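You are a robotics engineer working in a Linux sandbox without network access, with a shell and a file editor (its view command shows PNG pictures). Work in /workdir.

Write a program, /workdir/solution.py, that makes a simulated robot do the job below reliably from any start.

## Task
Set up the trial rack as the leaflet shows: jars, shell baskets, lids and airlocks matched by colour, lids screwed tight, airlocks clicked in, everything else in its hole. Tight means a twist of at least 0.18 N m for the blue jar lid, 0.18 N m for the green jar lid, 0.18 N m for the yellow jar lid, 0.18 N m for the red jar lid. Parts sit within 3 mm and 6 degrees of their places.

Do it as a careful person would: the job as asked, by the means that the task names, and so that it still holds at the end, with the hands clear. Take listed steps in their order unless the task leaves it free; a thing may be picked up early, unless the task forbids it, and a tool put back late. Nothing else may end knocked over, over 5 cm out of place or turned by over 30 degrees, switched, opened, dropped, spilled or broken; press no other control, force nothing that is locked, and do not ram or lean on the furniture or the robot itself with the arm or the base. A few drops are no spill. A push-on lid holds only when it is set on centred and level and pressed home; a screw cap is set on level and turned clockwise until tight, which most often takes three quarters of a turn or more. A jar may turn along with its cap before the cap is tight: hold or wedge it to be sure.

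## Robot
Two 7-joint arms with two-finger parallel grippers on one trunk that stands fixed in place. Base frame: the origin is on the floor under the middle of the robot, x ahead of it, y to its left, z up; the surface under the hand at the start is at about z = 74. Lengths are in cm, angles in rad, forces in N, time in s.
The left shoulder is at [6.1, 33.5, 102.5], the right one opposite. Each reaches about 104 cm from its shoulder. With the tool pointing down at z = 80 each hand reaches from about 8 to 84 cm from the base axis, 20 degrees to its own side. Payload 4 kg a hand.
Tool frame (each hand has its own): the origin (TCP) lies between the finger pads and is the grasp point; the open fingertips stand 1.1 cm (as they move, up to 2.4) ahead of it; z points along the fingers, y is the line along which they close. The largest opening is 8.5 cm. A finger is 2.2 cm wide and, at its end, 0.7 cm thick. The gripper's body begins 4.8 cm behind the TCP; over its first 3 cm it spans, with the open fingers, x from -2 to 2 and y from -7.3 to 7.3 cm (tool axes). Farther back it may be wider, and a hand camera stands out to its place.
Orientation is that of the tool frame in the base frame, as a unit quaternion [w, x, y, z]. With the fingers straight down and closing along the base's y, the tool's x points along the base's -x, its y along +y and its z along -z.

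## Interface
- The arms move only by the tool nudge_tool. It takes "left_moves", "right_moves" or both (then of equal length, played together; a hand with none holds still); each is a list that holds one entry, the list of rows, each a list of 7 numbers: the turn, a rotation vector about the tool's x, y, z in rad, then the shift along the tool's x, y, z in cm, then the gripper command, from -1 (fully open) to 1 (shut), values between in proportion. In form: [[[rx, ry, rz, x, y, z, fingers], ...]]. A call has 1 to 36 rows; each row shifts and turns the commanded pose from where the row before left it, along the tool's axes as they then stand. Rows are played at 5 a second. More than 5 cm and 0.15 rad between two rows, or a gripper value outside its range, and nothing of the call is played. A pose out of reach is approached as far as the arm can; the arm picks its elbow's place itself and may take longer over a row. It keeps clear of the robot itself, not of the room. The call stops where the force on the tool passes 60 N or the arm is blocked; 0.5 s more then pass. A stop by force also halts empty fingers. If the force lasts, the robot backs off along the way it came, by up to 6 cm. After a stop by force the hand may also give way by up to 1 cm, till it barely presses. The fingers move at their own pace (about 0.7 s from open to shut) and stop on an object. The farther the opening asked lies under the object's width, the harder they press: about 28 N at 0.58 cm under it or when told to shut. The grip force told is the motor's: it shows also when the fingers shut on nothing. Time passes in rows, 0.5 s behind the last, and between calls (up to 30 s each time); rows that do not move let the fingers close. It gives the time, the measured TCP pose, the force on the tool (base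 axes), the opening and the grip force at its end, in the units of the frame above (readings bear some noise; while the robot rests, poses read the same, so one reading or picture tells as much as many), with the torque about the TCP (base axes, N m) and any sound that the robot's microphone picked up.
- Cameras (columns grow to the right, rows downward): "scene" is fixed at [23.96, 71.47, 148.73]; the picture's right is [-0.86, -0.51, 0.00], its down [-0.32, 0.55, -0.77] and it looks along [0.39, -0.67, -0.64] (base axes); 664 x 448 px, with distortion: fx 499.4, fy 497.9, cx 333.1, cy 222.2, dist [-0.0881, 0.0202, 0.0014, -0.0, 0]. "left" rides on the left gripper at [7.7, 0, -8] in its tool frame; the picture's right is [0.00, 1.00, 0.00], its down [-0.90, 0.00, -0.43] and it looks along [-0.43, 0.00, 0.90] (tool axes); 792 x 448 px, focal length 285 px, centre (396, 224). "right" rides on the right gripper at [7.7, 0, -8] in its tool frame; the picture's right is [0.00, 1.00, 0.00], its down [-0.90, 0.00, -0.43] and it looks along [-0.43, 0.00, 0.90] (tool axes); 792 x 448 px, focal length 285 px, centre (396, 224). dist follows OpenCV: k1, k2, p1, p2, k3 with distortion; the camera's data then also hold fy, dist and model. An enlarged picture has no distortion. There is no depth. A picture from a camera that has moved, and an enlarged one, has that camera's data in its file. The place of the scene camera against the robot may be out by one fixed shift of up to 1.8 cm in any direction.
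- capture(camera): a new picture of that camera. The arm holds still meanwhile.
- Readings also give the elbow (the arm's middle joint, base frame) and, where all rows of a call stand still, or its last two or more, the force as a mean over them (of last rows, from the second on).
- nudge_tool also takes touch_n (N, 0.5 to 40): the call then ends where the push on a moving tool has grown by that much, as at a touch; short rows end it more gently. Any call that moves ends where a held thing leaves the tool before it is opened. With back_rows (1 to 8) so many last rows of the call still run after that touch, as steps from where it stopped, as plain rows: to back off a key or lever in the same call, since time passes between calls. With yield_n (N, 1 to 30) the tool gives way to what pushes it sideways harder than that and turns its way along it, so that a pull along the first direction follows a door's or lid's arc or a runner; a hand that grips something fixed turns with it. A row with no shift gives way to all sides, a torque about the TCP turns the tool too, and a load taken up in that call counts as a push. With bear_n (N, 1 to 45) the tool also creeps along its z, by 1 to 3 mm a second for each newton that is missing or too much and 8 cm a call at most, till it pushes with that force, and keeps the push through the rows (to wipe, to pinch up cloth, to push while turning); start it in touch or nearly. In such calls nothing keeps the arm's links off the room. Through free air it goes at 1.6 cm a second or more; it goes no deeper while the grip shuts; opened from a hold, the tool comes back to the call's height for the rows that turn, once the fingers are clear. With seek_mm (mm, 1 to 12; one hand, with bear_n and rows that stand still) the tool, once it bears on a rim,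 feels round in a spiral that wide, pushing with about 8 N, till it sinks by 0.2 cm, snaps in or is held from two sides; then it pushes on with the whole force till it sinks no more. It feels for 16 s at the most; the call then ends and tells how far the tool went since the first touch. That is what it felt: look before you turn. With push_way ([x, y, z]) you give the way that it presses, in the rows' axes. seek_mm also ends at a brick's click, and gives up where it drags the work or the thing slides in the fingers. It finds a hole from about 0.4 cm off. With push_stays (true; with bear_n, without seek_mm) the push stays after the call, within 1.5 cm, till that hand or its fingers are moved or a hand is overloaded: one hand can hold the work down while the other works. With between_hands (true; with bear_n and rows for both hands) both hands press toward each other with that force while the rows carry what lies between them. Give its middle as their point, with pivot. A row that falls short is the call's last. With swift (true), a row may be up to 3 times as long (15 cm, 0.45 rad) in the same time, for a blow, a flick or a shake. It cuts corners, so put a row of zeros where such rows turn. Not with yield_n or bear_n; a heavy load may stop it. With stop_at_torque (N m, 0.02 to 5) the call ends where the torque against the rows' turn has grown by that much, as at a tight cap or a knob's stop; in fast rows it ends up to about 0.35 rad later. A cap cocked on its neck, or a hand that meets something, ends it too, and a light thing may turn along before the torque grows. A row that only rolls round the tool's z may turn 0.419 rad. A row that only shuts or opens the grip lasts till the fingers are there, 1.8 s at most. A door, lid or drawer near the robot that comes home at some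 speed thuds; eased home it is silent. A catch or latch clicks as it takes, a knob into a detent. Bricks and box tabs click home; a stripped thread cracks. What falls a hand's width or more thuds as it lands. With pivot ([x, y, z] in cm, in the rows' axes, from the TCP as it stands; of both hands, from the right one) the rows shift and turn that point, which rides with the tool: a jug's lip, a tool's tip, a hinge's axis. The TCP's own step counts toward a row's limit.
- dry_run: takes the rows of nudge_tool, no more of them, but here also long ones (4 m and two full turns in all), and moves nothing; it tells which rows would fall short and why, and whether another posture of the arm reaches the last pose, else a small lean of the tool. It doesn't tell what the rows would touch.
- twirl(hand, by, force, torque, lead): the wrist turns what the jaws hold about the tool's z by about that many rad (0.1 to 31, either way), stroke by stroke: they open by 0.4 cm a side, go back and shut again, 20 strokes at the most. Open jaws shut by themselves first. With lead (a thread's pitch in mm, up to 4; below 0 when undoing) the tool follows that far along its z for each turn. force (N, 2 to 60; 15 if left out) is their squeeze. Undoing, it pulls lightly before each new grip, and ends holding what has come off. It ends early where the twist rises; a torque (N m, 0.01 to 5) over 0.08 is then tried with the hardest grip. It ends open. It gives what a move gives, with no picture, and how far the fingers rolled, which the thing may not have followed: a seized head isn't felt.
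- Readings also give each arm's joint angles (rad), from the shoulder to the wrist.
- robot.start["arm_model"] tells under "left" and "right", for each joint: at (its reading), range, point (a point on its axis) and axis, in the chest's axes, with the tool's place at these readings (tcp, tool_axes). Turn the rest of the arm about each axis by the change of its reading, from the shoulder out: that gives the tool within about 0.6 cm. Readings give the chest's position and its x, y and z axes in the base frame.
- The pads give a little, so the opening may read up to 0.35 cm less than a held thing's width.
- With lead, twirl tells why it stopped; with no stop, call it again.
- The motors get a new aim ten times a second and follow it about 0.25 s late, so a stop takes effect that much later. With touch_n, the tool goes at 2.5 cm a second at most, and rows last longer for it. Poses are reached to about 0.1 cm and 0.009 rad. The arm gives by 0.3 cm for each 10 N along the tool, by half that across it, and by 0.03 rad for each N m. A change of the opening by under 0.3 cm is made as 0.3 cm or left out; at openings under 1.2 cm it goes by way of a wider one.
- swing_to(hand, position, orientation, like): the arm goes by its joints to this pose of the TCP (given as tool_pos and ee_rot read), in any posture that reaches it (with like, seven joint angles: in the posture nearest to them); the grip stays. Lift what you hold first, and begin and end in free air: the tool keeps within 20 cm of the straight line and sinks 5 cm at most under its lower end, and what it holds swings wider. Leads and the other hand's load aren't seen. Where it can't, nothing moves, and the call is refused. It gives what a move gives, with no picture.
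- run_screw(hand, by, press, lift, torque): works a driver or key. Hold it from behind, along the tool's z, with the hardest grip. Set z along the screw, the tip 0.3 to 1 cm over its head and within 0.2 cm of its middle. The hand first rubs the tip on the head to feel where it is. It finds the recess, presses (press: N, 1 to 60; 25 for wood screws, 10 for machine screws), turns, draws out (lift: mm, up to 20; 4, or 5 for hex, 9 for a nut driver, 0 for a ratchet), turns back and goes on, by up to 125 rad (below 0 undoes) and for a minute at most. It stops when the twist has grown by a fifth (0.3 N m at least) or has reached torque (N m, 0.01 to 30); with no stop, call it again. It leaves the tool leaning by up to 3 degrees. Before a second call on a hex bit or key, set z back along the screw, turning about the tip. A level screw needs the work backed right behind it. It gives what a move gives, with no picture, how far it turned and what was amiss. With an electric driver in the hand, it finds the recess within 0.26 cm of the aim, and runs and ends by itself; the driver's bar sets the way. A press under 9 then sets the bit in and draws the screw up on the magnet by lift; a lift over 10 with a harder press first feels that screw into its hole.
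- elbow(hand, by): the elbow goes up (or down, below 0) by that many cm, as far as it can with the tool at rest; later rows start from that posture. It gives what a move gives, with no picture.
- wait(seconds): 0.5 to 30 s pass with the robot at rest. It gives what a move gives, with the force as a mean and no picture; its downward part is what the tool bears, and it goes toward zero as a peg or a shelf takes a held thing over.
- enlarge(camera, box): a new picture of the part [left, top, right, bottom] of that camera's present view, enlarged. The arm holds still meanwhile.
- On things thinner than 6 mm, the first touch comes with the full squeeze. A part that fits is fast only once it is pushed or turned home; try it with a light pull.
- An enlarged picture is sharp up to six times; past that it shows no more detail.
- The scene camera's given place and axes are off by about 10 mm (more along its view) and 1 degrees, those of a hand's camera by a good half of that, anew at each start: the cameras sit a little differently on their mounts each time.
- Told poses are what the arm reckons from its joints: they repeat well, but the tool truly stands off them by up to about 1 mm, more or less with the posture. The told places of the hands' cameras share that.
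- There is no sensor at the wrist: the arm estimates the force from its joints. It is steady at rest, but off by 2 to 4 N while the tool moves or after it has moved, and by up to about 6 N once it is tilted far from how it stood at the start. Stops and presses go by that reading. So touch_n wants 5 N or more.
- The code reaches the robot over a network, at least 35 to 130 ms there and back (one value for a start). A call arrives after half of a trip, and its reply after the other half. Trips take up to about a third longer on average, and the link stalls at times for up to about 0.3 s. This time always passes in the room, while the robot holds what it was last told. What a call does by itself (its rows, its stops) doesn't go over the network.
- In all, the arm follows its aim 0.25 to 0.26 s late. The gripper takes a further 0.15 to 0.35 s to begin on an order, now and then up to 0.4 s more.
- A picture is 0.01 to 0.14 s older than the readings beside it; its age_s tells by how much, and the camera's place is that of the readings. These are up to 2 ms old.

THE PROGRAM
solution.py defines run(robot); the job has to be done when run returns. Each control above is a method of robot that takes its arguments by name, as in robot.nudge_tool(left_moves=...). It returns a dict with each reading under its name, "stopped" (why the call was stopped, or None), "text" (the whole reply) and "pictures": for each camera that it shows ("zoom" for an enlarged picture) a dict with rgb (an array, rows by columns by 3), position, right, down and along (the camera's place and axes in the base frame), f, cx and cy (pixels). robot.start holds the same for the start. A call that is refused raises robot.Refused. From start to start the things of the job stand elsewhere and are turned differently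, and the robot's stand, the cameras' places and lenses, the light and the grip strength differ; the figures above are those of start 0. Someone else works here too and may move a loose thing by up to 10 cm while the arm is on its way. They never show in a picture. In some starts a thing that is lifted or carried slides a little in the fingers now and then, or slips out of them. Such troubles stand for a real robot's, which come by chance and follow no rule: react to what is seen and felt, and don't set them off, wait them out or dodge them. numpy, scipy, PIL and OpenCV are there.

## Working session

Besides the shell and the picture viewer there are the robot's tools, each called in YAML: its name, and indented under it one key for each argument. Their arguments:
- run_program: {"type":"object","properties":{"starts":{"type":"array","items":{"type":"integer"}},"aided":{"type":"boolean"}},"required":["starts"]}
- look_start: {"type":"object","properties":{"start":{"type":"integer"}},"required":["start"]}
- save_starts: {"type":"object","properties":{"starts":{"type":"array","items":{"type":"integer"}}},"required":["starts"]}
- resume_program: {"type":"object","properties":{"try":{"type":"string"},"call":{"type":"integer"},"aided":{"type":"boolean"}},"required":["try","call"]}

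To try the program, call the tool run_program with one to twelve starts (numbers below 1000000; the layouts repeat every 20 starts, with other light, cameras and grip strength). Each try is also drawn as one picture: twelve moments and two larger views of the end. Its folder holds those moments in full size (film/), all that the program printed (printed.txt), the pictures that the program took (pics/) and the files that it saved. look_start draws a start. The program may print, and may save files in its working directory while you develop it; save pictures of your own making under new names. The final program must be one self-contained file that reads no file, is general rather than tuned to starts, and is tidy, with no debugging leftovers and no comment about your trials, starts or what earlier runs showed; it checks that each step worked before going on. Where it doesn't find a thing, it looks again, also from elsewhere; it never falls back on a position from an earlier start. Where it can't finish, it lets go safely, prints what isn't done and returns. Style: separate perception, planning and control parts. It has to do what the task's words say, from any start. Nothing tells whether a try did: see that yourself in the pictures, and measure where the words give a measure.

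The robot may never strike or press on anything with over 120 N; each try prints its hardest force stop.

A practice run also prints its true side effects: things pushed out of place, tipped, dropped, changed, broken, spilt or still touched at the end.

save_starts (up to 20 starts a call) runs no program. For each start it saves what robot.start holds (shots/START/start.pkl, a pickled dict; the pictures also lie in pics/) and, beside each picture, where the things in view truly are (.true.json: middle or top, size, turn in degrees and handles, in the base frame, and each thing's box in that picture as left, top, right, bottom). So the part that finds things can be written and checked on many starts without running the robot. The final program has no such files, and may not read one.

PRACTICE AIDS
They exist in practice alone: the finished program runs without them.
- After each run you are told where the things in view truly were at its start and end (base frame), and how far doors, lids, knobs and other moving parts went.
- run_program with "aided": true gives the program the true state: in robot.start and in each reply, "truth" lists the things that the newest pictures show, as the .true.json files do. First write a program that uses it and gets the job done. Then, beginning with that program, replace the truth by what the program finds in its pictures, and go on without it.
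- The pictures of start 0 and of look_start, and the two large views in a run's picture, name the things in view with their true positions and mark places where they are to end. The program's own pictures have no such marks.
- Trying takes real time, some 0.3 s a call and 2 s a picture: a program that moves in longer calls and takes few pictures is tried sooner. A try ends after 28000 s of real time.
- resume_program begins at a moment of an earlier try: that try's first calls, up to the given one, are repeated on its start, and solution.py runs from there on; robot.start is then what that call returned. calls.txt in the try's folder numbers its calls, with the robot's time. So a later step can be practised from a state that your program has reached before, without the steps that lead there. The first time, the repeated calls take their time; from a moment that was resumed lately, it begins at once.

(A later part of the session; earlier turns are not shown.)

```bash
cd /workdir; cat src/00_head.py src/20_models.py
```

```text
"""Sets up the trial rack as its leaflet shows.

Sections: geometry, models of the things, perception, kinematics, planning, control, the job.
Lengths are in cm and angles in rad; poses are 4 x 4 matrices in the base frame unless named otherwise.
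"""
import contextlib
import copy
import functools
import itertools
from collections import Counter
from dataclasses import dataclass, replace

import cv2
import numpy as np
from scipy import ndimage
from scipy.spatial.transform import Rotation

# ======================================================================================================
# Geometry
# ======================================================================================================

X, Y, Z = np.eye(3)
HANDS = ("left", "right")
SIDE = {"left": 1.0, "right": -1.0}
TOOL_DOWN = np.diag([-1.0, 1.0, -1.0])


def other_hand(hand):
    return HANDS[1 - HANDS.index(hand)]


def unit(v):
    return v / np.maximum(np.linalg.norm(v, axis=-1, keepdims=True), 1e-12)


def wrap(angle):
    return (angle + np.pi) % (2 * np.pi) - np.pi


def turn(rotvec):
    return Rotation.from_rotvec(rotvec).as_matrix()


def rotvec_of(rot):
    return Rotation.from_matrix(rot).as_rotvec()


def pose(position=(0, 0, 0), rot=np.eye(3)):
    position, rot = np.asarray(position, float), np.asarray(rot, float)
    out = np.zeros(np.broadcast_shapes(position.shape[:-1], rot.shape[:-2]) + (4, 4))
    out[..., :3, :3], out[..., :3, 3], out[..., 3, 3] = rot, position, 1
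    return out


def inverse(frame):
    rot = np.swapaxes(frame[..., :3, :3], -1, -2)
    return pose(-(rot @ frame[..., :3, 3:])[..., 0], rot)


def apply(frame, points):
    """Points (n, 3) of one frame or of a stack of frames, in the outer frame."""
    return np.asarray(points, float) @ np.swapaxes(frame[..., :3, :3], -1, -2) + frame[..., None, :3, 3]


def shifted(frame, by):
    out = np.array(frame, float)
    out[..., :3, 3] += by
    return out


def moved(frame, twist, about):
    """A pose, or a stack of poses, after a shift twist[:3] and a turn twist[3:] about a point of its own frame."""
    rot = turn(twist[..., 3:]) @ frame[..., :3, :3]
    return pose(frame[..., :3, 3] + twist[..., :3] + (frame[..., :3, :3] - rot) @ about, rot)


def twist_between(old, new, about):
    return np.r_[apply(new, [about])[0] - apply(old, [about])[0], rotvec_of(new[:3, :3] @ old[:3, :3].T)]


def swing(a, b):
    """Rotation vector of the shortest turn from direction a to direction b."""
    axis = np.cross(a, b)
    size = np.linalg.norm(axis, axis=-1, keepdims=True)
    return unit(axis + 1e-9 * X) * np.arctan2(size, np.sum(a * b, axis=-1, keepdims=True))


def angle_between(a, b):
    return float(np.arccos(np.clip(unit(a) @ unit(b), -1, 1)))


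def spun(frame, angles):
    """A stack of poses: the frame turned about its own z axis by each of the angles."""
    return frame @ pose(rot=turn(np.outer(angles, Z)))


def tool_rot(yaw, lean=(0, 0, 0)):
    """Tool pointing down, turned by yaw about the vertical, then leant by a rotation vector."""
    return turn(lean) @ turn(np.multiply.outer(yaw, Z)) @ TOOL_DOWN


def poses_along(positions, rots, step, roll):
    """Even steps of a motion whose positions and rotations are functions of a share from 0 to 1."""
    probe = np.linspace(0, 1, 13)
    shifts = np.linalg.norm(np.diff(positions(probe), axis=0), axis=1)
    turns = np.linalg.norm(rotvec_of(np.swapaxes(rots(probe)[:-1], 1, 2) @ rots(probe)[1:]), axis=1)
    count = int(np.ceil(12 * max(shifts.max() / step, turns.max() / roll, 1e-6)))
    shares = np.arange(1, count + 1) / count
    return pose(positions(shares), rots(shares))


def line(start, end, step=3.5, roll=0.12):
    """Poses on the straight way from one pose to another, without the first."""
    shift, rotvec = end[:3, 3] - start[:3, 3], rotvec_of(end[:3, :3] @ start[:3, :3].T)
    return poses_along(lambda share: start[:3, 3] + np.outer(share, shift),
                       lambda share: turn(np.outer(share, rotvec)) @ start[:3, :3], step, roll)


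def level_lines(start, end, rider, step=3.5, roll=0.13):
    """Like line, but the rider (axes that are fixed in the moving frame) yaws about the vertical and leans no more
    than at the ends. Gives the way with the shorter yaw, then the one that yaws the other way round."""
    ends = np.array([start[:3, :3], end[:3, :3]]) @ rider
    leans = swing(Z, ends[:, :, 2])
    first, last = rotvec_of(turn(-leans) @ ends)[:, 2]
    shift, short = end[:3, 3] - start[:3, 3], wrap(last - first)
    for yaw in (short, short - np.copysign(2 * np.pi, short)):
        if abs(yaw) < 5.7:
            yield poses_along(lambda share: start[:3, 3] + np.outer(share, shift),
                              lambda share: (turn(leans[0] + np.outer(share, leans[1] - leans[0]))
                                             @ turn(np.outer(first + share * yaw, Z)) @ rider.T), step, roll)

# ======================================================================================================
# Models of the things
# ======================================================================================================

COLOURS = ("blue", "green", "yellow", "red")

# What a pixel can be taken for. HIDDEN pixels tell nothing.
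WOOD, BLUE, GREEN, YELLOW, RED, PINK, ORANGE, AMBER, PALE, WHITE, BLACK, ROSY, HIDDEN = range(13)
# Further paints of a model's faces. OWN stands for the colour that tells a thing from the others of its kind.
CREAM, MESH, GLASS, PLAIN, NOT_WHITE, ANY, OWN = range(13, 20)
COLOUR_LABEL = dict(zip(COLOURS, (BLUE, GREEN, YELLOW, RED)))


@dataclass
class Edges:
    """Points on a model's visible edges, each with the edge's way, the way into its painted side and that paint."""
    points: np.ndarray
    along: np.ndarray
    inward: np.ndarray
    paints: np.ndarray

    def only(self, keep):
        return Edges(self.points[keep], self.along[keep], self.inward[keep], self.paints[keep])

    @staticmethod
    def joined(parts):
        return Edges(*map(np.concatenate, zip(*(vars(part).values() for part in parts))))

    @staticmethod
    def rectangle(middle, half, paint):
        """The sides of a level rectangle, given by its middle and half its size."""
        sides = []
        for out, along in ((X, Y), (-X, Y), (Y, X), (-Y, X)):
            length = along[:2] @ half - 0.25
            places = np.linspace(-length, length, 2 + int(length * 3))
            sides.append(Edges(middle + out * abs(out[:2] @ half) + np.outer(places, along), np.tile(along, (len(places), 1)),
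                               np.tile(-out, (len(places), 1)), np.full(len(places), paint)))
        return Edges.joined(sides)


def disc(radius, z, paint=ANY):
    return radius, radius, radius, z, paint


def box_distance(points, low, high):
    excess = np.maximum(low - points, points - high)
    return np.linalg.norm(np.maximum(excess, 0), axis=-1) + np.minimum(excess.max(-1), 0)


class Shape:
    """A solid made of rings about its z axis, from its foot up.

    A ring is a rounded rectangle: half its length, half its width, its corner radius, its height, and the
    paint of the face that leads from it to the next ring.
    """

    CELL, REACH = 0.05, 4.0
    SPACING = 0.19              # of the points on its edges
    SLIVER = 0.009              # a face that looks narrower than this angle has no edges that can be told apart

    def __init__(self, *rings, lines=(), patches=220):
        rings = np.array([disc(0, rings[0][3], rings[0][4]), *rings, disc(0, rings[-1][3])], float)
        self.height = rings[:, 3].max()
        self.lines = [line % (len(rings) - 1) for line in lines]
        self.paints = rings[:-1, 4].astype(int)
        cores = rings[:, :2] - rings[:, 2:3]
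        signs, angles = self._outline(cores.any())
        self.outward = np.c_[np.cos(angles), np.sin(angles), 0 * angles]
        self.vertices = rings[:, 2, None, None] * self.outward + rings[:, 3, None, None] * Z
        self.vertices[..., :2] += cores[:, None] * signs
        self.slopes = np.diff(self.vertices, axis=0)
        around = np.linalg.norm(self.vertices - np.roll(self.vertices, 1, axis=1), axis=-1).cumsum(1)
        self.spaced = np.diff(around // self.SPACING, prepend=-1) > 0
        self.normals = unit(self.slopes[..., 2:] * self.outward - np.sum(self.slopes * self.outward, -1)[..., None] * Z)
        self.middle = self.height / 2 * Z
        self.radius = np.linalg.norm(self.vertices - self.middle, axis=-1).max()
        self.skin = np.unique(self.vertices[:, ::2].reshape(-1, 3).round(2), axis=0)
        self._scatter_patches(patches)
        self.tables = [(core, self._distance_table(rings[1:-1][np.all(np.isclose(cores[1:-1], core), 1)]))
                       for core in np.unique(cores[1:-1].round(6), axis=0)]

    @staticmethod
    def _outline(has_flats):
        if not has_flats:
            return np.zeros((48, 2)), np.linspace(0, 2 * np.pi, 48, endpoint=False)
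        signs = np.r_[np.c_[np.ones(8), np.linspace(-0.85, 0.85, 8)], np.ones((6, 2))]
        angles = np.r_[np.zeros(8), np.linspace(0, np.pi / 2, 6)]
        quarters = np.arange(4) * np.pi / 2
        return (np.concatenate([signs @ turn(q * Z)[:2, :2].T for q in quarters]),
                np.concatenate([angles + q for q in quarters]))

    def _scatter_patches(self, count):
        """Small patches of equal area that cover the painted faces."""
        sides = np.roll(self.vertices, -1, axis=1) - self.vertices
        areas = np.linalg.norm(np.cross(self.slopes, (sides[1:] + sides[:-1]) / 2), axis=-1)
        areas[self.paints == ANY] = 0
        shares = (np.arange(count) + 0.5) / count
        face, place = np.unravel_index(np.searchsorted(np.cumsum(areas) / areas.sum(), shares), areas.shape)
        low, high = (np.linalg.norm(sides[face + k, place], axis=1) ** 2 for k in (0, 1))
        up, around = (np.arange(count) * step % 1 for step in (0.618034, 0.754878))
        up = (up * (np.sqrt(low) + np.sqrt(high)) / (np.sqrt(low) + np.sqrt(low + up * (high - low)) + 1e-9))[:, None]
        self.patches = (self.vertices[face, place] + up * self.slopes[face, place]
                        + around[:, None] * ((1 - up) * sides[face, place] + up * sides[face + 1, place]))
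        self.patch_normals = self.normals[face, place] * areas.sum() / count
        self.patch_paints = self.paints[face]

    def _distance_table(self, rings):
        """By height and by distance from the rectangle that these rings' corners are rounded about."""
        profile = np.r_[[[0, rings[0, 3]]], rings[:, 2:4], [[0, rings[-1, 3]]]] + [0, self.REACH]
        inside = np.zeros((int((self.height + 2 * self.REACH) / self.CELL),
                           int((profile[:, 0].max() + self.REACH) / self.CELL)), np.uint8)
        cv2.fillPoly(inside, [(profile / self.CELL).round().astype(np.int32)], 1)
        return self.CELL * (ndimage.distance_transform_edt(1 - inside) - ndimage.distance_transform_edt(inside) + inside)

    def distance(self, points):
        """From the surface, below zero inside; it levels off at REACH."""
        distances = []
        for core, table in self.tables:
            out = np.linalg.norm(np.maximum(np.abs(points[..., :2]) - core, 0), axis=-1)
            rows = np.clip((points[..., 2] + self.REACH) / self.CELL + 0.5, 0, table.shape[0] - 1)
            distances.append(table[rows.astype(int), np.minimum(out / self.CELL + 0.5, table.shape[1] - 1).astype(int)])
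        return functools.reduce(np.minimum, distances)

    def edges(self, eye):
        """Outlines, creases and borders between paints, as seen from a point in the shape's own frame."""
        facing = np.sum(self.normals * (eye - self.vertices[:-1]), -1)
        lengths = np.linalg.norm(self.slopes, axis=-1)
        seen, found = facing > 0, []
        sliver = seen & (lengths > 0.5) & (lengths * facing / np.sum((eye - self.vertices[:-1]) ** 2, -1) < self.SLIVER)
        for face, paint in enumerate(self.paints):
            if paint in (ANY, MESH):
                continue
            for ring, other, way in ((face, face - 1, 1), (face + 1, face + 1, -1)):
                if 0 <= other < len(self.paints):
                    border = ~seen[other] | (self.paints[other] != paint)
                    crease = (way > 0) & ((np.sum(self.normals[face] * self.normals[other], 1) < 0.5) | (ring in self.lines))
                    on = seen[face] & ~sliver[face] & ~sliver[other] & (border | crease) & self.spaced[ring]
                    found.append(Edges(self.vertices[ring, on], np.cross(Z, self.outward[on]),
                                       way * self.slopes[face, on], np.where(border, paint, ANY)[on]))
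                    if paint == GLASS:
                        found[-1] = found[-1].only(found[-1].paints == GLASS)
            for place in np.flatnonzero(seen[face] != np.roll(seen[face], -1)):
                pair = [place, (place + 1) % seen.shape[1]]
                blend = facing[face, pair[::-1]] * [1, -1] / np.diff(facing[face, pair])
                foot, slope, normal = (blend @ part[face, pair] for part in (self.vertices, self.slopes, self.normals))
                count = int(np.linalg.norm(np.cross(slope, unit(eye - foot))) / self.SPACING)
                found.append(Edges(foot + np.outer((np.arange(count) + 0.5) / max(count, 1), slope),
                                   np.tile(slope, (count, 1)), np.tile(-normal, (count, 1)), np.full(count, paint)))
        edges = Edges.joined(found)
        return edges.only(~self.hides(edges.points, eye, -0.07))

    def hides(self, points, eye, margin):
        """Whether the lines of sight to the points pass nearer to the shape than the margin."""
        ways = unit(eye - points)
        nearest = np.sum((self.middle - points) * ways, 1)
        steps = np.maximum(nearest[:, None] + np.linspace(-self.radius, self.radius, 40), 0)
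        return self.distance(points[:, None] + steps[..., None] * ways[:, None]).min(1) < margin


@dataclass(frozen=True)
class Grip:
    """Where the pads may take a part."""
    height: float               # of the middle of their contact, over the part's foot
    overlap: float              # by which the fingertips pass that middle
    width: float
    cost: float = 0
    quarters: tuple = None      # quarter turns about the part at which the pads meet flats; None if it is round there


@dataclass(frozen=True, eq=False)
class Kind:
    """A kind of part: its shape, where it is gripped, and how high its foot is over the rack's top."""
    name: str
    shape: Shape
    grips: tuple
    entry: float                # where it first meets what takes it
    seat: float                 # where it comes to rest
    likeness: int = 0           # in how many ways, turned about its axis, it goes there; 0 if it is round
    reversed_about: float = 0   # its colours look the same when it is turned end for end about this height
    push: float = 0             # force that it needs to click in
    askew: float = 0.01         # by what angle it may lean towards a pad when it is gripped


FLATS = (0, 1, 2, 3)
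JAR = Kind("jar", Shape(
    (2.2, 2.2, 0.88, 0, GLASS), (2.5, 2.5, 1.18, 0.3, GLASS), (2.52, 2.52, 1.2, 2.8, OWN), (2.52, 2.52, 1.2, 5.6, GLASS),
    (2.5, 2.5, 1.18, 6.0, GLASS), (2.2, 2.2, 0.88, 6.3, GLASS), disc(2.15, 6.3, GLASS), disc(2.15, 8.0), patches=400),
    grips=(Grip(4.7, 1.3, 5.0, 0, FLATS), Grip(5.2, 0.8, 5.0, 0.4, FLATS), Grip(7.2, 0.8, 4.3, 1.5), Grip(7.7, 0.8, 4.3, 2),
           Grip(2.5, 1.0, 5.0, 3, FLATS)),
    entry=0.0, seat=-2.2, likeness=4, reversed_about=4.2)
BASKET = Kind("basket", Shape(
    disc(1.4, 0), disc(1.7, 0.3), disc(1.7, 0.6, MESH), disc(1.7, 5.4), disc(1.7, 5.8, OWN), disc(2.2, 5.8, OWN),
    disc(2.2, 7.2, OWN), disc(1.55, 7.2)),
    grips=(Grip(6.6, 0.75, 4.4), Grip(2.6, 1.0, 3.4, 3)), entry=5.8, seat=0.0)
LID = Kind("lid", Shape(
    disc(2.7, 0, OWN), disc(2.7, 3.1, OWN), disc(1.1, 3.1, BLACK), disc(1.1, 3.8, BLACK)),
    grips=(Grip(2.0, 1.0, 5.4), Grip(2.4, 0.7, 5.4, 0.5), Grip(1.2, 0.8, 5.4, 3)), entry=7.2, seat=5.25)
AIRLOCK = Kind("airlock", Shape(
    disc(0.38, 0, OWN), disc(0.5, 0.12, OWN), disc(0.5, 1.0, OWN), disc(0.8, 1.0, OWN), disc(0.8, 1.7, GLASS),
    disc(1.0, 1.7, GLASS), disc(1.4, 2.15, GLASS), disc(1.4, 5.0, OWN), disc(1.48, 5.0, OWN), disc(1.48, 6.0, OWN),
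    disc(1.33, 6.2, OWN)),
    grips=(Grip(5.4, 1.4, 3.0), Grip(5.2, 0.8, 3.0, 0.3), Grip(3.2, 0.8, 2.8, 3)), entry=8.4, seat=7.4, push=25,
    askew=0.04)
FUNNEL = Kind("funnel", Shape(
    disc(0.55, 0, OWN), disc(0.55, 2.0, OWN), disc(0.9, 2.0, OWN), disc(0.9, 2.3, OWN), disc(2.6, 4.7, OWN),
    disc(2.6, 5.8, OWN), disc(2.42, 5.8, OWN), lines=[-1]),
    grips=(Grip(5.25, 0.9, 5.2), Grip(5.25, 0.3, 5.2, 2.5), Grip(1.0, 0.6, 1.1, 3)), entry=0.0, seat=-2.0)
BOTTLE = Kind("bottle", Shape(
    disc(1.8, 0, OWN), disc(2.1, 0.3, OWN), disc(2.1, 3.0, CREAM), disc(2.1, 5.8, OWN), disc(2.1, 6.4, OWN),
    disc(1.0, 8.0, PALE), disc(1.18, 8.0, PALE), disc(1.18, 9.5, PALE)),
    grips=(Grip(5.2, 1.2, 4.2), Grip(5.6, 0.8, 4.2, 0.4), Grip(8.8, 0.7, 2.4, 1.5), Grip(2.5, 1.0, 4.2, 3)),
    entry=0.0, seat=-2.2)
MARKER = Kind("marker", Shape(
    (0.22, 2.13, 0.09, 0, CREAM), (0.3, 2.21, 0.17, 0.08, CREAM), (0.3, 2.21, 0.17, 5.92, OWN), (0.22, 2.13, 0.09, 6.0, OWN)),
    grips=(Grip(4.8, 1.2, 4.5, 0, (0, 2)), Grip(5.0, 1.0, 0.6, 1.0, (1, 3)), Grip(4.8, 0.25, 4.5, 1.5, (0, 2))),
    entry=0.0, seat=-2.2, likeness=1)
CUP = Kind("cup", Shape(
    disc(1.45, 0, OWN), disc(1.7, 0.25, OWN), disc(1.7, 4.55, OWN), disc(1.45, 4.55, OWN), lines=[-1]),
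    grips=(Grip(3.8, 1.0, 3.4), Grip(4.0, 0.7, 3.4, 0.4), Grip(1.6, 0.8, 3.4, 3)),
    entry=0.0, seat=-2.2, reversed_about=2.3)

STEPS = ((JAR,), (BASKET,), (LID,), (AIRLOCK,), (FUNNEL, BOTTLE), (MARKER, CUP))       # the leaflet's order
STANDS_ON = {BASKET: JAR, LID: BASKET, AIRLOCK: LID}
LID_TIGHT_SEAT, THREAD_PITCH, LID_TORQUE = 4.6, 0.3, 0.35


def block(half_length, half_width, corner, height):
    return Shape((half_length, half_width, corner, 0, WOOD), (half_length, half_width, corner, height, WOOD))


class Leaflet:
    """The leaflet's front, which leans back. Its origin is the middle of its foot; it faces -x."""

    HALF_WIDTH, HEIGHT, LEAN = 21.2, 30.2, 0.53
    middle = np.array([0, 0, 4.0])

    def __init__(self):
        across, up = (part.ravel() for part in np.meshgrid(np.arange(-25, 25.1, 2.0), np.arange(-3, 30, 2.0)))
        inside = (np.abs(across) < self.HALF_WIDTH) & (up > 0)
        self.patches, self.patch_paints = np.c_[0 * up, across, up], np.where(inside, PALE, NOT_WHITE)
        self.patch_normals = np.outer(np.where(inside, 4.0, 10.0), -X)
        front = Edges.rectangle(0 * X, (self.HEIGHT / 2, self.HALF_WIDTH), PALE)
        upright = turn(np.pi / 2 * Y).T
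        self.borders = Edges(front.points @ upright + self.HEIGHT / 2 * Z, front.along @ upright, front.inward @ upright,
                             front.paints)

    def edges(self, eye):
        return self.borders

    def distance(self, points):
        """From the leaflet and the prop behind it."""
        return box_distance(points, np.array([0, -self.HALF_WIDTH, -20]), np.array([25, self.HALF_WIDTH, self.HEIGHT]))


class Rack:
    """The rack on its board. Its origin is the middle of its top; the jars' pockets lie towards +x."""

    HALF = np.array([7.5, 17.5])
    TOP, BOARD, TABLE = 77.9, 74.9, 74.0
    middle = np.zeros(3)
    POCKETS = {colour: np.array([3.0, 12.75 - 8.5 * k, 0]) for k, colour in enumerate(COLOURS)}
    HOLES = {kind: np.array([-4.4, 13.0 - 8.5 * k, 0]) for k, kind in enumerate((BOTTLE, FUNNEL, CUP, MARKER))}
    BOARD_CORNERS = np.array([[-22, -44, -9], [10, 44, BOARD - TOP]])
    MARKER_STAND = np.array([-15, 4, BOARD - TOP])
    RING_STAND = block(1.2, 1.2, 1.2, 1.3)
    FIXTURES = (((0, 0), block(*HALF, 0.1, TOP - BOARD)), (MARKER_STAND[:2], block(1.1, 2.9, 0.1, 1.4)),
                *zip(((-15, -4), (-4, 23), (4, 39), (-4, -39), (4, -39)), [RING_STAND] * 5))
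    LABEL_OFFSET, LABEL_HALF = np.array([-3.57, 0, 0]), np.array([0.7, 2.8])

    def __init__(self):
        borders = [Edges.rectangle(0 * X, self.HALF, ANY), Edges.rectangle(self.HOLES[MARKER], (0.35, 2.35), ANY)]
        patches = []
        for colour, pocket in self.POCKETS.items():
            label, paint = pocket + self.LABEL_OFFSET, COLOUR_LABEL[colour]
            borders += [Edges.rectangle(pocket, (2.59, 2.59), ANY), Edges.rectangle(label, self.LABEL_HALF, paint)]
            for across in (-2.3, 0, 2.3):
                patches += [(*(label + [along, across, 0]), paint) for along in (-0.45, 0.45)]
                patches += [(*(label + [-1.3, across, 0]), PLAIN), (*(pocket + [across / 2, across / 2, -2.2]), paint),
                            (*(label + [across / 4, 3.6, 0]), PLAIN), (*(label + [across / 4, -3.6, 0]), PLAIN)]
        for kind, radius in ((BOTTLE, 2.2), (FUNNEL, 0.6), (CUP, 1.8)):
            angles = np.linspace(0, 2 * np.pi, int(radius * 14), endpoint=False)
            out = np.c_[np.cos(angles), np.sin(angles), 0 * angles]
            borders.append(Edges(self.HOLES[kind] + radius * out, np.cross(Z, out), -out, np.full(len(out), ANY)))
        self.borders = Edges.joined(borders)
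        patches = np.array(patches)
        self.patches, self.patch_paints = patches[:, :3], patches[:, 3].astype(int)
        self.patch_normals = np.tile(Z, (len(patches), 1))

    def edges(self, eye):
        return self.borders

    @classmethod
    def floor(cls, points):
        """Height of the rack, the board or the table under points of the rack's frame, in that frame."""
        on_rack = np.all(np.abs(points[..., :2]) < cls.HALF, -1)
        on_board = np.all((points[..., :2] > cls.BOARD_CORNERS[0, :2]) & (points[..., :2] < cls.BOARD_CORNERS[1, :2]), -1)
        return np.select([on_rack, on_board], [cls.TOP, cls.BOARD], cls.TABLE) - cls.TOP


class Gripper:
    """The hand in the tool frame, as blocks of eight corners each."""

    MAX_OPENING, FOCAL = 8.5, 285.0
    CAMERA = pose([7.73, 0, -8.04], [[0, -0.9027, -0.4303], [1, 0, 0], [0, -0.4303, 0.9027]])

    @staticmethod
    def tip(opening):
        """How far the fingertips stand ahead of the TCP."""
        return np.sqrt(5.7 ** 2 - (opening / 2 - 0.62) ** 2) - 3.29

    @staticmethod
    def _block(*ends):
        """From two rectangles, each given by its x range, y range and z."""
        return np.array([[[(x, y, z) for y in ys] for x in xs] for xs, ys, z in ends], float)

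    @classmethod
    def fingers(cls, opening):
        half, tip = opening / 2, cls.tip(opening)
        pad, back, link = (half, half + 0.75), (half, half + 1.4), (half - 0.2, half + 3.0)
        one = np.array([cls._block(((-0.85, 0.85), pad, tip), ((-1.1, 1.1), pad, tip - 0.35)),
                        cls._block(((-1.1, 1.1), pad, tip - 0.35), ((-1.1, 1.1), pad, tip - 3.8)),
                        cls._block(((-0.7, 0.7), back, tip - 0.6), ((-0.7, 0.7), back, tip - 3.8)),
                        cls._block(((-1.4, 1.4), back, tip - 3.7), ((-1.9, 1.9), link, tip - 4.6)),
                        cls._block(((-1.9, 1.9), link, tip - 4.6), ((-1.9, 1.9), (0.4, 5.4 + half / 3), -8.8))])
        return np.concatenate([one, one * [1, -1, 1]])

    @classmethod
    def body(cls):
        boxes = (((-2, 2), 4.2, -10, -4.8), ((-3.6, 3.6), 3.6, -20, -10), ((6.6, 10), 1.5, -11, -7.4),
                 ((3.6, 7), 1.0, -12.5, -9), ((3.5, 8), 4.6, -16.5, -13.5), ((-5.3, -2.8), 1.5, -11.8, -8.2),
                 ((-4.4, 4.4), 4.4, -36, -20))
        return np.array([cls._block((xs, (-y, y), back), (xs, (-y, y), front)) for xs, y, back, front in boxes])

    @classmethod
    @functools.lru_cache(maxsize=None)
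    def skin(cls, opening, grip_width):
        """Points on the hand's surface, with the fingers as long as they get when they shut to the grip's width,
        and the room that each point should have to spare."""
        fingers = cls.fingers(opening)
        fingers[[0, 5], 0, ..., 2] = cls.tip(grip_width)
        fingers[[0, 5], 1, ..., 2] = fingers[[1, 6], 0, ..., 2] = cls.tip(grip_width) - 0.35
        spacings = [0.6, 0.7, 0.8, 1.1, 1.6] * 2 + [2.2, 2.4, 1.3, 1.8, 1.8, 1.8, 3.5]
        points, spare = [], []
        for corners, spacing in zip(np.concatenate([fingers, cls.body()]), spacings):
            counts = [2 + int(np.linalg.norm(np.diff(corners, axis=k), axis=-1).max() / spacing) for k in range(3)]
            shares = np.array(list(itertools.product(*(np.linspace(0, 1, count) for count in counts))))
            shares = shares[np.any(shares % 1 == 0, axis=1)]
            points.append(np.einsum("ni,nj,nk,ijkx->nx", *(np.c_[1 - share, share] for share in shares.T), corners))
            spare.append(np.full(len(shares), 0.4 * max(spacing - 0.8, 0)))
        return np.concatenate(points), np.concatenate(spare)
```

```bash
cd /workdir; cat src/50_planning.py
```

```text
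# ======================================================================================================
# Planning
# ======================================================================================================

AZIMUTHS = np.linspace(0, 2 * np.pi, 24, endpoint=False)
TRAVEL_FLOOR = Rack.BOARD + 11.0        # what travels stays over this height, and so over any loose part
HOVER = 2.0                             # a held part is measured this far over what takes it
RELEASE_GAP = 0.45                      # by which each finger leaves a part
IDLE_OPENING = 1.4
PARKS = {hand: pose([38, 48 * SIDE[hand], 106], tool_rot(2.0 * SIDE[hand])) for hand in HANDS}


@dataclass
class Berth:
    """Where a part is to come to rest, and how far it goes down after it first meets what takes it."""
    pose: np.ndarray
    lead_in: float = 0
    push: float = 0

    def correction(self, held):
        """The least motion that takes a part from its pose into the berth."""
        local = (inverse(self.pose) @ held.pose)[:3, :3]
        yaw = rotvec_of(turn(swing(local[:, 2], Z)) @ local)[2]
        if held.kind.likeness:
            pitch = 2 * np.pi / held.kind.likeness
            yaw = round(yaw / pitch) * pitch
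        return spun(self.pose, [yaw])[0] @ inverse(held.pose)


@dataclass
class Load:
    """A part in a hand: its pose in the tool frame, and the grip."""
    part: Thing
    pose: np.ndarray
    grip: Grip

    def at(self, tool):
        return self.part.at(tool @ self.pose)


@dataclass
class Pick:
    """A way to take up a part, and the tool's pose that will then bring it to its berth."""
    cost: float
    hand: str
    grip: Grip
    tilt: float
    opening: float
    grasp: np.ndarray           # the tool's pose in the part's frame
    release: np.ndarray = None

    def hover(self, part):
        """The tool's pose over the part. From there it comes down as steeply as it can with the part between its pads."""
        tool = part.pose @ self.grasp
        way = unit(Z - tool[2, 1] * tool[:3, 1])
        height = max(apply(part.pose, part.model.skin)[:, 2].max() + 5.0, TRAVEL_FLOOR + 2.0)
        return shifted(tool, (height - tool[2, 3]) / way[2] * way)


@dataclass
class Move:
    part: Thing
    pick: Pick
    berth: Berth


@dataclass
class Screwing:
    """A way to turn a lid: the tool's poses along one clockwise stroke. An upright tool can leave strokes to the wrist."""
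    pick: Pick
    stroke: np.ndarray
    upright: bool


def tightness_cost(clearance):
    return np.where(clearance < 0.05, np.inf, np.interp(clearance, [0.05, 0.2, 0.4, 0.7], [5, 2, 0.6, 0]))


def grasps(grip, tilt):
    """Tool poses in a part's frame at each of the azimuths, leant about the line along which the fingers close."""
    rots = turn(np.outer(AZIMUTHS, Z)) @ turn(tilt * Y) @ TOOL_DOWN
    return pose(grip.height * Z - (Gripper.tip(grip.width) - grip.overlap) * rots[:, :, 2], rots)


class Planner:
    """Chooses grasps, viewpoints and routes that the arms can follow and that keep clear of the scene."""

    TILTS = np.radians([0, 10, -10, 20, -20, 30, -30, 40, -40, 50, -50, 62, -62, 75, -75, 90, -90, 105, -105, 120, -120, 135, -135])

    def __init__(self, scene, body):
        self.scene, self.body = scene, body
        self.setbacks = []          # each a part as it lay, and the pick that did not work on it

    # ---- room and reach

    def clearance(self, tools, skin, but=None):
        """For each tool pose, the room that is left around a set of points which ride with it."""
        points, spare = apply(tools, skin[0]), skin[1]
        room = points[..., 2] - Rack.TABLE + 0.25
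        if self.scene.rack.pose is not None:
            local = apply(inverse(self.scene.rack.pose), points)
            room = np.minimum(room, box_distance(local, *Rack.BOARD_CORNERS) + 0.25)
            room = np.minimum(room, np.minimum(34 - local[..., 0], 76 - np.abs(local[..., 1])))
        if self.scene.leaflet.pose is not None:
            room = np.minimum(room, self.scene.leaflet.model.distance(apply(inverse(self.scene.leaflet.pose), points)) - 0.4)
        low, high = points.min((0, 1)) - 3, points.max((0, 1)) + 3
        for solid in self.scene.solids(but):
            if box_distance(solid.middle, low, high) < solid.model.radius:
                near = np.all(np.abs(points - solid.middle) < solid.model.radius + 3, axis=-1)
                room[near] = np.minimum(room[near], solid.model.distance(apply(inverse(solid.pose), points[near])))
        return (room - spare).min(-1)

    def _way_clearance(self, tools, ways, skin, but):
        """The same, for poses that are reached from the given directions."""
        room = self.clearance(tools, skin, but)
        for distance in (1.3, 2.8, 4.5):
            open_ = room > 0
            if open_.any():
                room[open_] = np.minimum(room[open_], self.clearance(shifted(tools, distance * ways)[open_], skin, but))
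        return room

    def _leeway(self, hand, postures):
        """For each posture, the room that the arm has to spare towards the other arm, and its wrist towards the trunk."""
        arms, other = self.body.arms, other_hand(hand)
        own, others = arms[hand].skeleton(postures), arms[other].skeleton(self.body.joints[other][None])[0]
        between = np.linalg.norm(own[:, :, None] - others, axis=-1) - Kinematics.GIRTH[:, None] - Kinematics.GIRTH
        return np.minimum(between.min((1, 2)), np.linalg.norm(own[:, -1, :2], axis=1) - 24)

    def _reach_cost(self, hand, tools, wanted):
        cost = np.full(len(tools), np.inf)
        if wanted.any():
            postures, margin = self.body.arms[hand].solve(tools[wanted])
            margin = np.minimum(margin, 0.1 * self._leeway(hand, postures))
            cost[wanted] = np.where(margin < 0, np.inf, np.interp(margin, [0, 0.15, 0.4], [1.0, 0.3, 0]))
        return cost

    @staticmethod
    def _raised(tools, points, floor=TRAVEL_FLOOR):
        return shifted(tools, np.maximum(floor - apply(tools, points)[..., 2].min(-1), 0)[..., None] * Z)

    # ---- routes

    def route(self, hand, end, opening, load=None, start=None, joints=None):
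        """Tool poses up, across and down to a pose, and the posture there; None if there is no such way."""
        start, joints = (self.body.tools[hand], self.body.joints[hand]) if start is None else (start, joints)
        points, spare = Gripper.skin(round(opening, 1), round(opening, 1))
        if load:
            points = np.concatenate([points, apply(load.pose, load.part.model.skin)])
            spare = np.pad(spare, (0, len(points) - len(spare)))
        least_leeway = min(0, self._leeway(hand, joints[None])[0] - 1.5)
        for rider in [load.pose[:3, :3], TOOL_DOWN] if load else [TOOL_DOWN]:
            for across in level_lines(start, end, rider):
                for rise in (0, 2, 4.5, 7.5, 11):
                    top = self._raised(np.concatenate([[start], across]), points, TRAVEL_FLOOR + rise)
                    if self.clearance(top, (points, spare), load and load.part).min() > 1.0:
                        corners = [start, *top, end]
                        steps = [line(a, b, 4.5, 0.145) for a, b in zip(corners, corners[1:])]
                        path = np.concatenate([steps[0], top[:1], *steps[1:-1], top[-1:], steps[-1]])
                        postures = self.body.arms[hand].follow(joints, path)
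                        if postures is not None and self._leeway(hand, postures).min() > least_leeway:
                            return path, postures[-1]
                        break
        return None

    def within_reach(self, hand, tool):
        """The pose, or the nearest one that the arm can take in its preferred posture."""
        inward = unit((self.body.arms[hand].shoulder - tool[:3, 3]) * [1, 1, 0])
        tries = sorted(itertools.product(np.arange(0, 16, 2.0), np.arange(0, 0.9, 0.15)), key=lambda t: t[0] + 15 * t[1])
        tools = np.array([pose(tool[:3, 3] + shift * inward, turn(SIDE[hand] * yaw * Z) @ tool[:3, :3]) for shift, yaw in tries])
        return tools[np.argmax(self.body.arms[hand].solve(tools)[1] > 0.08)]

    def lookout(self, part, pick):
        """A pose near the pick's hover from which the hand's camera sees the part well; of a jar, only the side tells."""
        hover, skin = pick.hover(part), Gripper.skin(pick.opening, pick.opening)
        ahead, aside, pitch = np.array(list(itertools.product((3, 6, 0, -4), (0, 7, -7), (0, 0.3, -0.3, 0.6, -0.6)))).T
        shifts = (np.outer(ahead, hover[:3, 0]) + np.outer(aside, hover[:3, 1])) * [1, 1, 0]
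        tools, halfway = (pose(hover[:3, 3] + share * shifts, hover[:3, :3] @ turn(np.outer(share * pitch, Y))) for share in (1, 0.5))
        cameras = tools @ Gripper.CAMERA
        right, down, along = apply(inverse(cameras), [part.middle])[:, 0].T
        usable = (np.abs(right) < 0.7 * along) & (down > -0.5 * along) & (down < np.where(aside == 0, 0.42, 0.1) * along)
        slant = np.arccos(np.abs(unit(part.middle - cameras[:, :3, 3]) @ part.pose[:3, 2]))
        cost = 10 * np.maximum((0.52 if part.kind is JAR else 0.3) - slant, 0) + 0.04 * np.hypot(ahead - 3, aside) + 0.7 * np.abs(pitch)
        cost += self._reach_cost(pick.hand, tools, usable)
        return next((tools[k] for k in np.argsort(cost)[:np.isfinite(cost).sum()]
                     if self.clearance(np.array([tools[k], halfway[k]]), skin).min() > 1.0), hover)

    def route_to_view(self, hand, target, wanted, elevation):
        """A route to where the hand's camera sees a point, as nearly as may be from the wanted level direction."""
        grid = np.array(list(itertools.product(np.radians([0, -20, 20, -40, 40, -65, 65, -90, 90, -130, 130]), (0, 0.2),
                                               (30, 37, 44), AZIMUTHS[::2], (0, 0.35))))
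        aside, steeper, distance, yaw, lean = grid.T
        level = turn(np.outer(aside, Z)) @ unit(wanted * [1, 1, 0])
        eyes = target + distance[:, None] * (level * np.cos(elevation + steeper)[:, None] + np.outer(np.sin(elevation + steeper), Z))
        rots = tool_rot(yaw, lean[:, None] * np.cross(Z, level))
        tools = pose(eyes - rots @ Gripper.CAMERA[:3, 3], rots)
        local = apply(inverse(tools @ Gripper.CAMERA), [target])[:, 0]
        right, down = local[:, :2].T / np.maximum(local[:, 2], 1)
        usable = (np.abs(right) < 0.95) & (down > -0.5) & (down < np.where(np.abs(right) > 0.7, 0.2, -0.05))
        yawing = np.arccos(np.clip(rots[:, :, 0] @ self.body.tools[hand][:3, 0], -1, 1))
        cost = np.abs(aside) + 1.5 * steeper + 0.02 * distance + 0.15 * yawing + 0.3 * lean
        cost += self._reach_cost(hand, tools, usable)
        for k in np.argsort(cost)[:25]:
            if np.isfinite(cost[k]) and self.clearance(tools[k:k + 1], Gripper.skin(1.4, 1.4))[0] > 1.5:
                found = self.route(hand, tools[k], self.body.asked[hand])
                if found:
                    return found[0]
        return None

    # ---- grasps

    def _release_cost(self, part, grip, tools):
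        skin = Gripper.skin(round(grip.width + 2 * RELEASE_GAP, 1), grip.width)
        return tightness_cost(self._way_clearance(tools, Z, skin, part) + 0.15)

    def _over_berth(self, part, berth, tools):
        """The tool's poses when it brings the part in over the berth."""
        lowest = apply(berth.pose, part.model.skin)[:, 2].min()
        return shifted(tools, max(TRAVEL_FLOOR - lowest, berth.lead_in + HOVER) * Z)

    def _picks_with(self, part, berth, grip, gap, tilt):
        frames, opening, count = grasps(grip, tilt), round(grip.width + 2 * gap, 1), len(AZIMUTHS)
        takes, releases = part.pose @ frames, berth.pose @ frames
        allowed = (np.abs(takes[:, 2, 1]) < 0.6) & (takes[:, 2, 2] < 0.2)
        if grip.quarters:
            allowed &= np.isin(np.arange(count), np.array(grip.quarters) * count // 4)
        points, spare = Gripper.skin(grip.width, grip.width)
        allowed[allowed] = np.all(part.model.distance(apply(frames[allowed], points)) > np.where(spare > 0, 0.18, -0.13), axis=1)
        if not allowed.any():
            return []
        take_cost = np.full(count, np.inf)
        ways = unit(Z - takes[:, 2:3, 1] * takes[:, :3, 1])
        take_cost[allowed] = tightness_cost(self._way_clearance(takes[allowed], ways[allowed], Gripper.skin(opening, grip.width), part))
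        steps = np.arange(count) - np.arange(count)[:, None]
        paired = np.isfinite(take_cost)[:, None] & (steps % (count // (part.kind.likeness or count)) == 0)
        if not paired.any():
            return []
        release_cost = np.full(count, np.inf)
        release_cost[paired.any(0)] = self._release_cost(part, grip, releases[paired.any(0)])
        lifted = shifted(takes, max(TRAVEL_FLOOR - apply(part.pose, part.model.skin)[:, 2].min(), 0) * Z)
        turning = np.arccos(np.clip(takes[:, :3, 0] @ releases[:, :3, 0].T, -1, 1))
        picks = []
        for hand in HANDS:
            taking = take_cost + self._reach_cost(hand, lifted, np.isfinite(take_cost) & np.isfinite(release_cost).any())
            releasing = release_cost + self._reach_cost(hand, self._over_berth(part, berth, releases),
                                                        np.isfinite(release_cost) & np.isfinite(taking).any())
            crossing = max(-SIDE[hand] * (part.middle[1] - self.scene.rack.pose[1, 3]), 0) / 15
            costs = np.where(paired, taking[:, None] + releasing + 0.12 * turning + crossing, np.inf)
            for a, b in zip(*np.unravel_index(np.argsort(costs, axis=None)[:3], costs.shape)):
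                if np.isfinite(costs[a, b]):
                    picks.append(Pick(costs[a, b], hand, grip, tilt, opening, frames[a], releases[b]))
        return picks

    def failed_picks(self, part):
        """Those that have been tried in vain on a part where it now is."""
        return [pick for then, pick in self.setbacks if then.name == part.name and np.linalg.norm(then.middle - part.middle) < 1.5]

    def _grip_cost(self, part, grip, tilt):
        doubt = sum(1.5 / (1 + 4 * abs(tilt - pick.tilt)) for pick in self.failed_picks(part) if pick.grip == grip)
        return grip.cost + 2.0 * abs(tilt) ** 1.2 + doubt

    def picks(self, part, berth, limit=np.inf):
        """Ways to take a part to a berth that cost less than the limit, the best first."""
        options = sorted(((self._grip_cost(part, grip, tilt) + narrow, grip, gap, tilt) for grip in part.kind.grips
                          for gap, narrow in ((0.8, 0), (0.45, 0.3)) for tilt in self.TILTS), key=lambda option: option[0])
        waiting = []
        for base, *option in options:
            while waiting and waiting[0].cost <= min(base, limit):
                yield waiting.pop(0)
            if base < limit:
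                waiting += [replace(pick, cost=pick.cost + base) for pick in self._picks_with(part, berth, *option)]
                waiting.sort(key=lambda pick: pick.cost)
        yield from (pick for pick in waiting if pick.cost < limit)

    def can_follow(self, part, berth, pick):
        """Whether the arm gets through the whole of a pick from its present posture."""
        arm, take, hover = self.body.arms[pick.hand], part.pose @ pick.grasp, pick.hover(part)
        lookout = self.lookout(part, pick)
        coming = self.route(pick.hand, lookout, pick.opening)
        postures = coming and arm.follow(coming[1], [*line(lookout, hover), *line(hover, take)])
        if postures is None:
            return False
        load, over = Load(part, inverse(pick.grasp), pick.grip), shifted(pick.release, (berth.lead_in + HOVER) * Z)
        carrying = self.route(pick.hand, over, pick.grip.width, load, take, postures[-1])
        return bool(carrying) and arm.follow(carrying[1], line(over, pick.release)) is not None

    def route_to_berth(self, hand, load, berth):
        """A route that ends with the load hovering over its berth."""
        ways = load.part.kind.likeness or len(AZIMUTHS)
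        tools = spun(berth.pose, np.arange(ways) * 2 * np.pi / ways) @ inverse(load.pose)
        overs = shifted(tools, (berth.lead_in + HOVER) * Z)
        cost = self._release_cost(load.part, load.grip, tools)
        cost += 0.12 * np.arccos(np.clip(tools[:, :3, 0] @ self.body.tools[hand][:3, 0], -1, 1))
        cost += np.minimum(self._reach_cost(hand, self._over_berth(load.part, berth, tools), np.isfinite(cost)), 3)
        for k in np.argsort(cost)[:np.isfinite(cost).sum()]:
            found = self.route(hand, overs[k], load.grip.width, load)
            if found and self.body.arms[hand].follow(found[1], line(overs[k], tools[k])) is not None:
                return found[0]
        return None

    def resting_places(self, part, near):
        """Berths on free spots of the board, standing and lying; the nearer to a point, the sooner."""
        grid = np.array(list(itertools.product(np.arange(-16, 4.1, 2), np.arange(-36, 36.1, 2), [Rack.BOARD - Rack.TOP])))
        spots = apply(self.scene.rack.pose, grid)
        room = np.full(len(spots), 9.0)
        for solid in self.scene.solids(part):
            outline = apply(solid.pose, solid.model.skin)
            room = np.minimum(room, np.linalg.norm((spots[:, None] - outline)[..., :2], axis=-1).min(1))
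        room[Rack.floor(grid) == 0] = 0
        merit = np.where(room > part.model.radius + 1, room - 0.06 * np.linalg.norm(spots - near, axis=1), -np.inf)
        rots = [] if part.kind in (AIRLOCK, FUNNEL) else [np.eye(3)]
        rots += [turn(yaw * Z) @ turn(np.pi / 2 * Y) for yaw in np.radians([180, 135, 225, 90, 270])]
        for _ in range(3):
            if np.isfinite(merit.max()):
                spot = spots[merit.argmax()]
                merit[np.linalg.norm(spots - spot, axis=1) < 16] = -np.inf
                for rot in rots:
                    foot = spot - rot @ part.model.middle * [1, 1, 0]
                    yield Berth(pose(foot - (part.model.skin @ rot[2]).min() * Z, rot))

    def berth(self, part):
        return Berth(self.scene.seat(part), part.kind.entry - part.kind.seat, part.kind.push)

    def best_move(self, part, berth, limit=np.inf):
        picks = itertools.islice(self.picks(part, berth, limit), 15)
        return next((Move(part, pick, berth) for pick in picks if self.can_follow(part, berth, pick)), None)

    def detour(self, part):
        """A move to a resting place, if possible to one from which the part can go on to its seat."""
        best, best_cost = None, np.inf
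        for rest in self.resting_places(part, part.middle):
            move = self.best_move(part, rest, best_cost)
            if move:
                onward = self.best_move(part.at(rest.pose), self.berth(part), min(best_cost - move.pick.cost, 20))
                cost = move.pick.cost + (onward.pick.cost if onward else 20)
                if cost < best_cost:
                    best, best_cost = move, cost
        return best

    def next_move(self, parts):
        """The easiest move of one of the parts to its seat; else one to a resting place, of a part or of its neighbour."""
        best = None
        for part in parts:
            best = self.best_move(part, self.berth(part), best.pick.cost if best else 7) or best
            if best and best.pick.cost < 1:
                break
        neighbours = [other for other in self.scene.located() if other not in parts and not self.scene.is_engaged(other)
                      and any(np.linalg.norm(other.middle - part.middle) < 9 for part in parts)]
        return best or next(filter(None, map(self.detour, parts + neighbours)), None)

    def screwings(self, lid):
        """Ways to screw a lid down, the best first."""
        grip, count = LID.grips[0], len(AZIMUTHS)
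        opening = round(grip.width + 2 * RELEASE_GAP, 1)
        for tilt in np.radians([0, 6, -6, 10, -10, 15, -15, 22, -22]):
            frames, found = grasps(grip, tilt), []
            clear = self.clearance(shifted(lid.pose @ frames, -0.6 * Z), Gripper.skin(opening, grip.width), lid) > 0.05
            for hand in HANDS:
                cost = self._reach_cost(hand, shifted(lid.pose @ frames, 3.5 * Z), clear)
                for first in range(count):
                    stroke = (first - np.arange(9 if tilt == 0 else 7)) % count
                    if np.isfinite(cost[stroke]).all():
                        crossing = -0.02 * SIDE[hand] * (lid.pose[1, 3] - self.scene.rack.pose[1, 3])
                        yawing = 0.1 * angle_between((lid.pose @ frames[first])[:3, 0], self.body.tools[hand][:3, 0])
                        pick = Pick(cost[stroke].max() + crossing + yawing, hand, grip, tilt, opening, frames[first])
                        found.append(Screwing(pick, frames[stroke], tilt == 0 and clear.all()))
            for screwing in sorted(found, key=lambda screwing: screwing.pick.cost)[:4]:
                coming = self.route(screwing.pick.hand, self.lookout(lid, screwing.pick), opening)
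                if coming and self.body.arms[screwing.pick.hand].follow(coming[1], lid.pose @ screwing.stroke) is not None:
                    yield screwing
```

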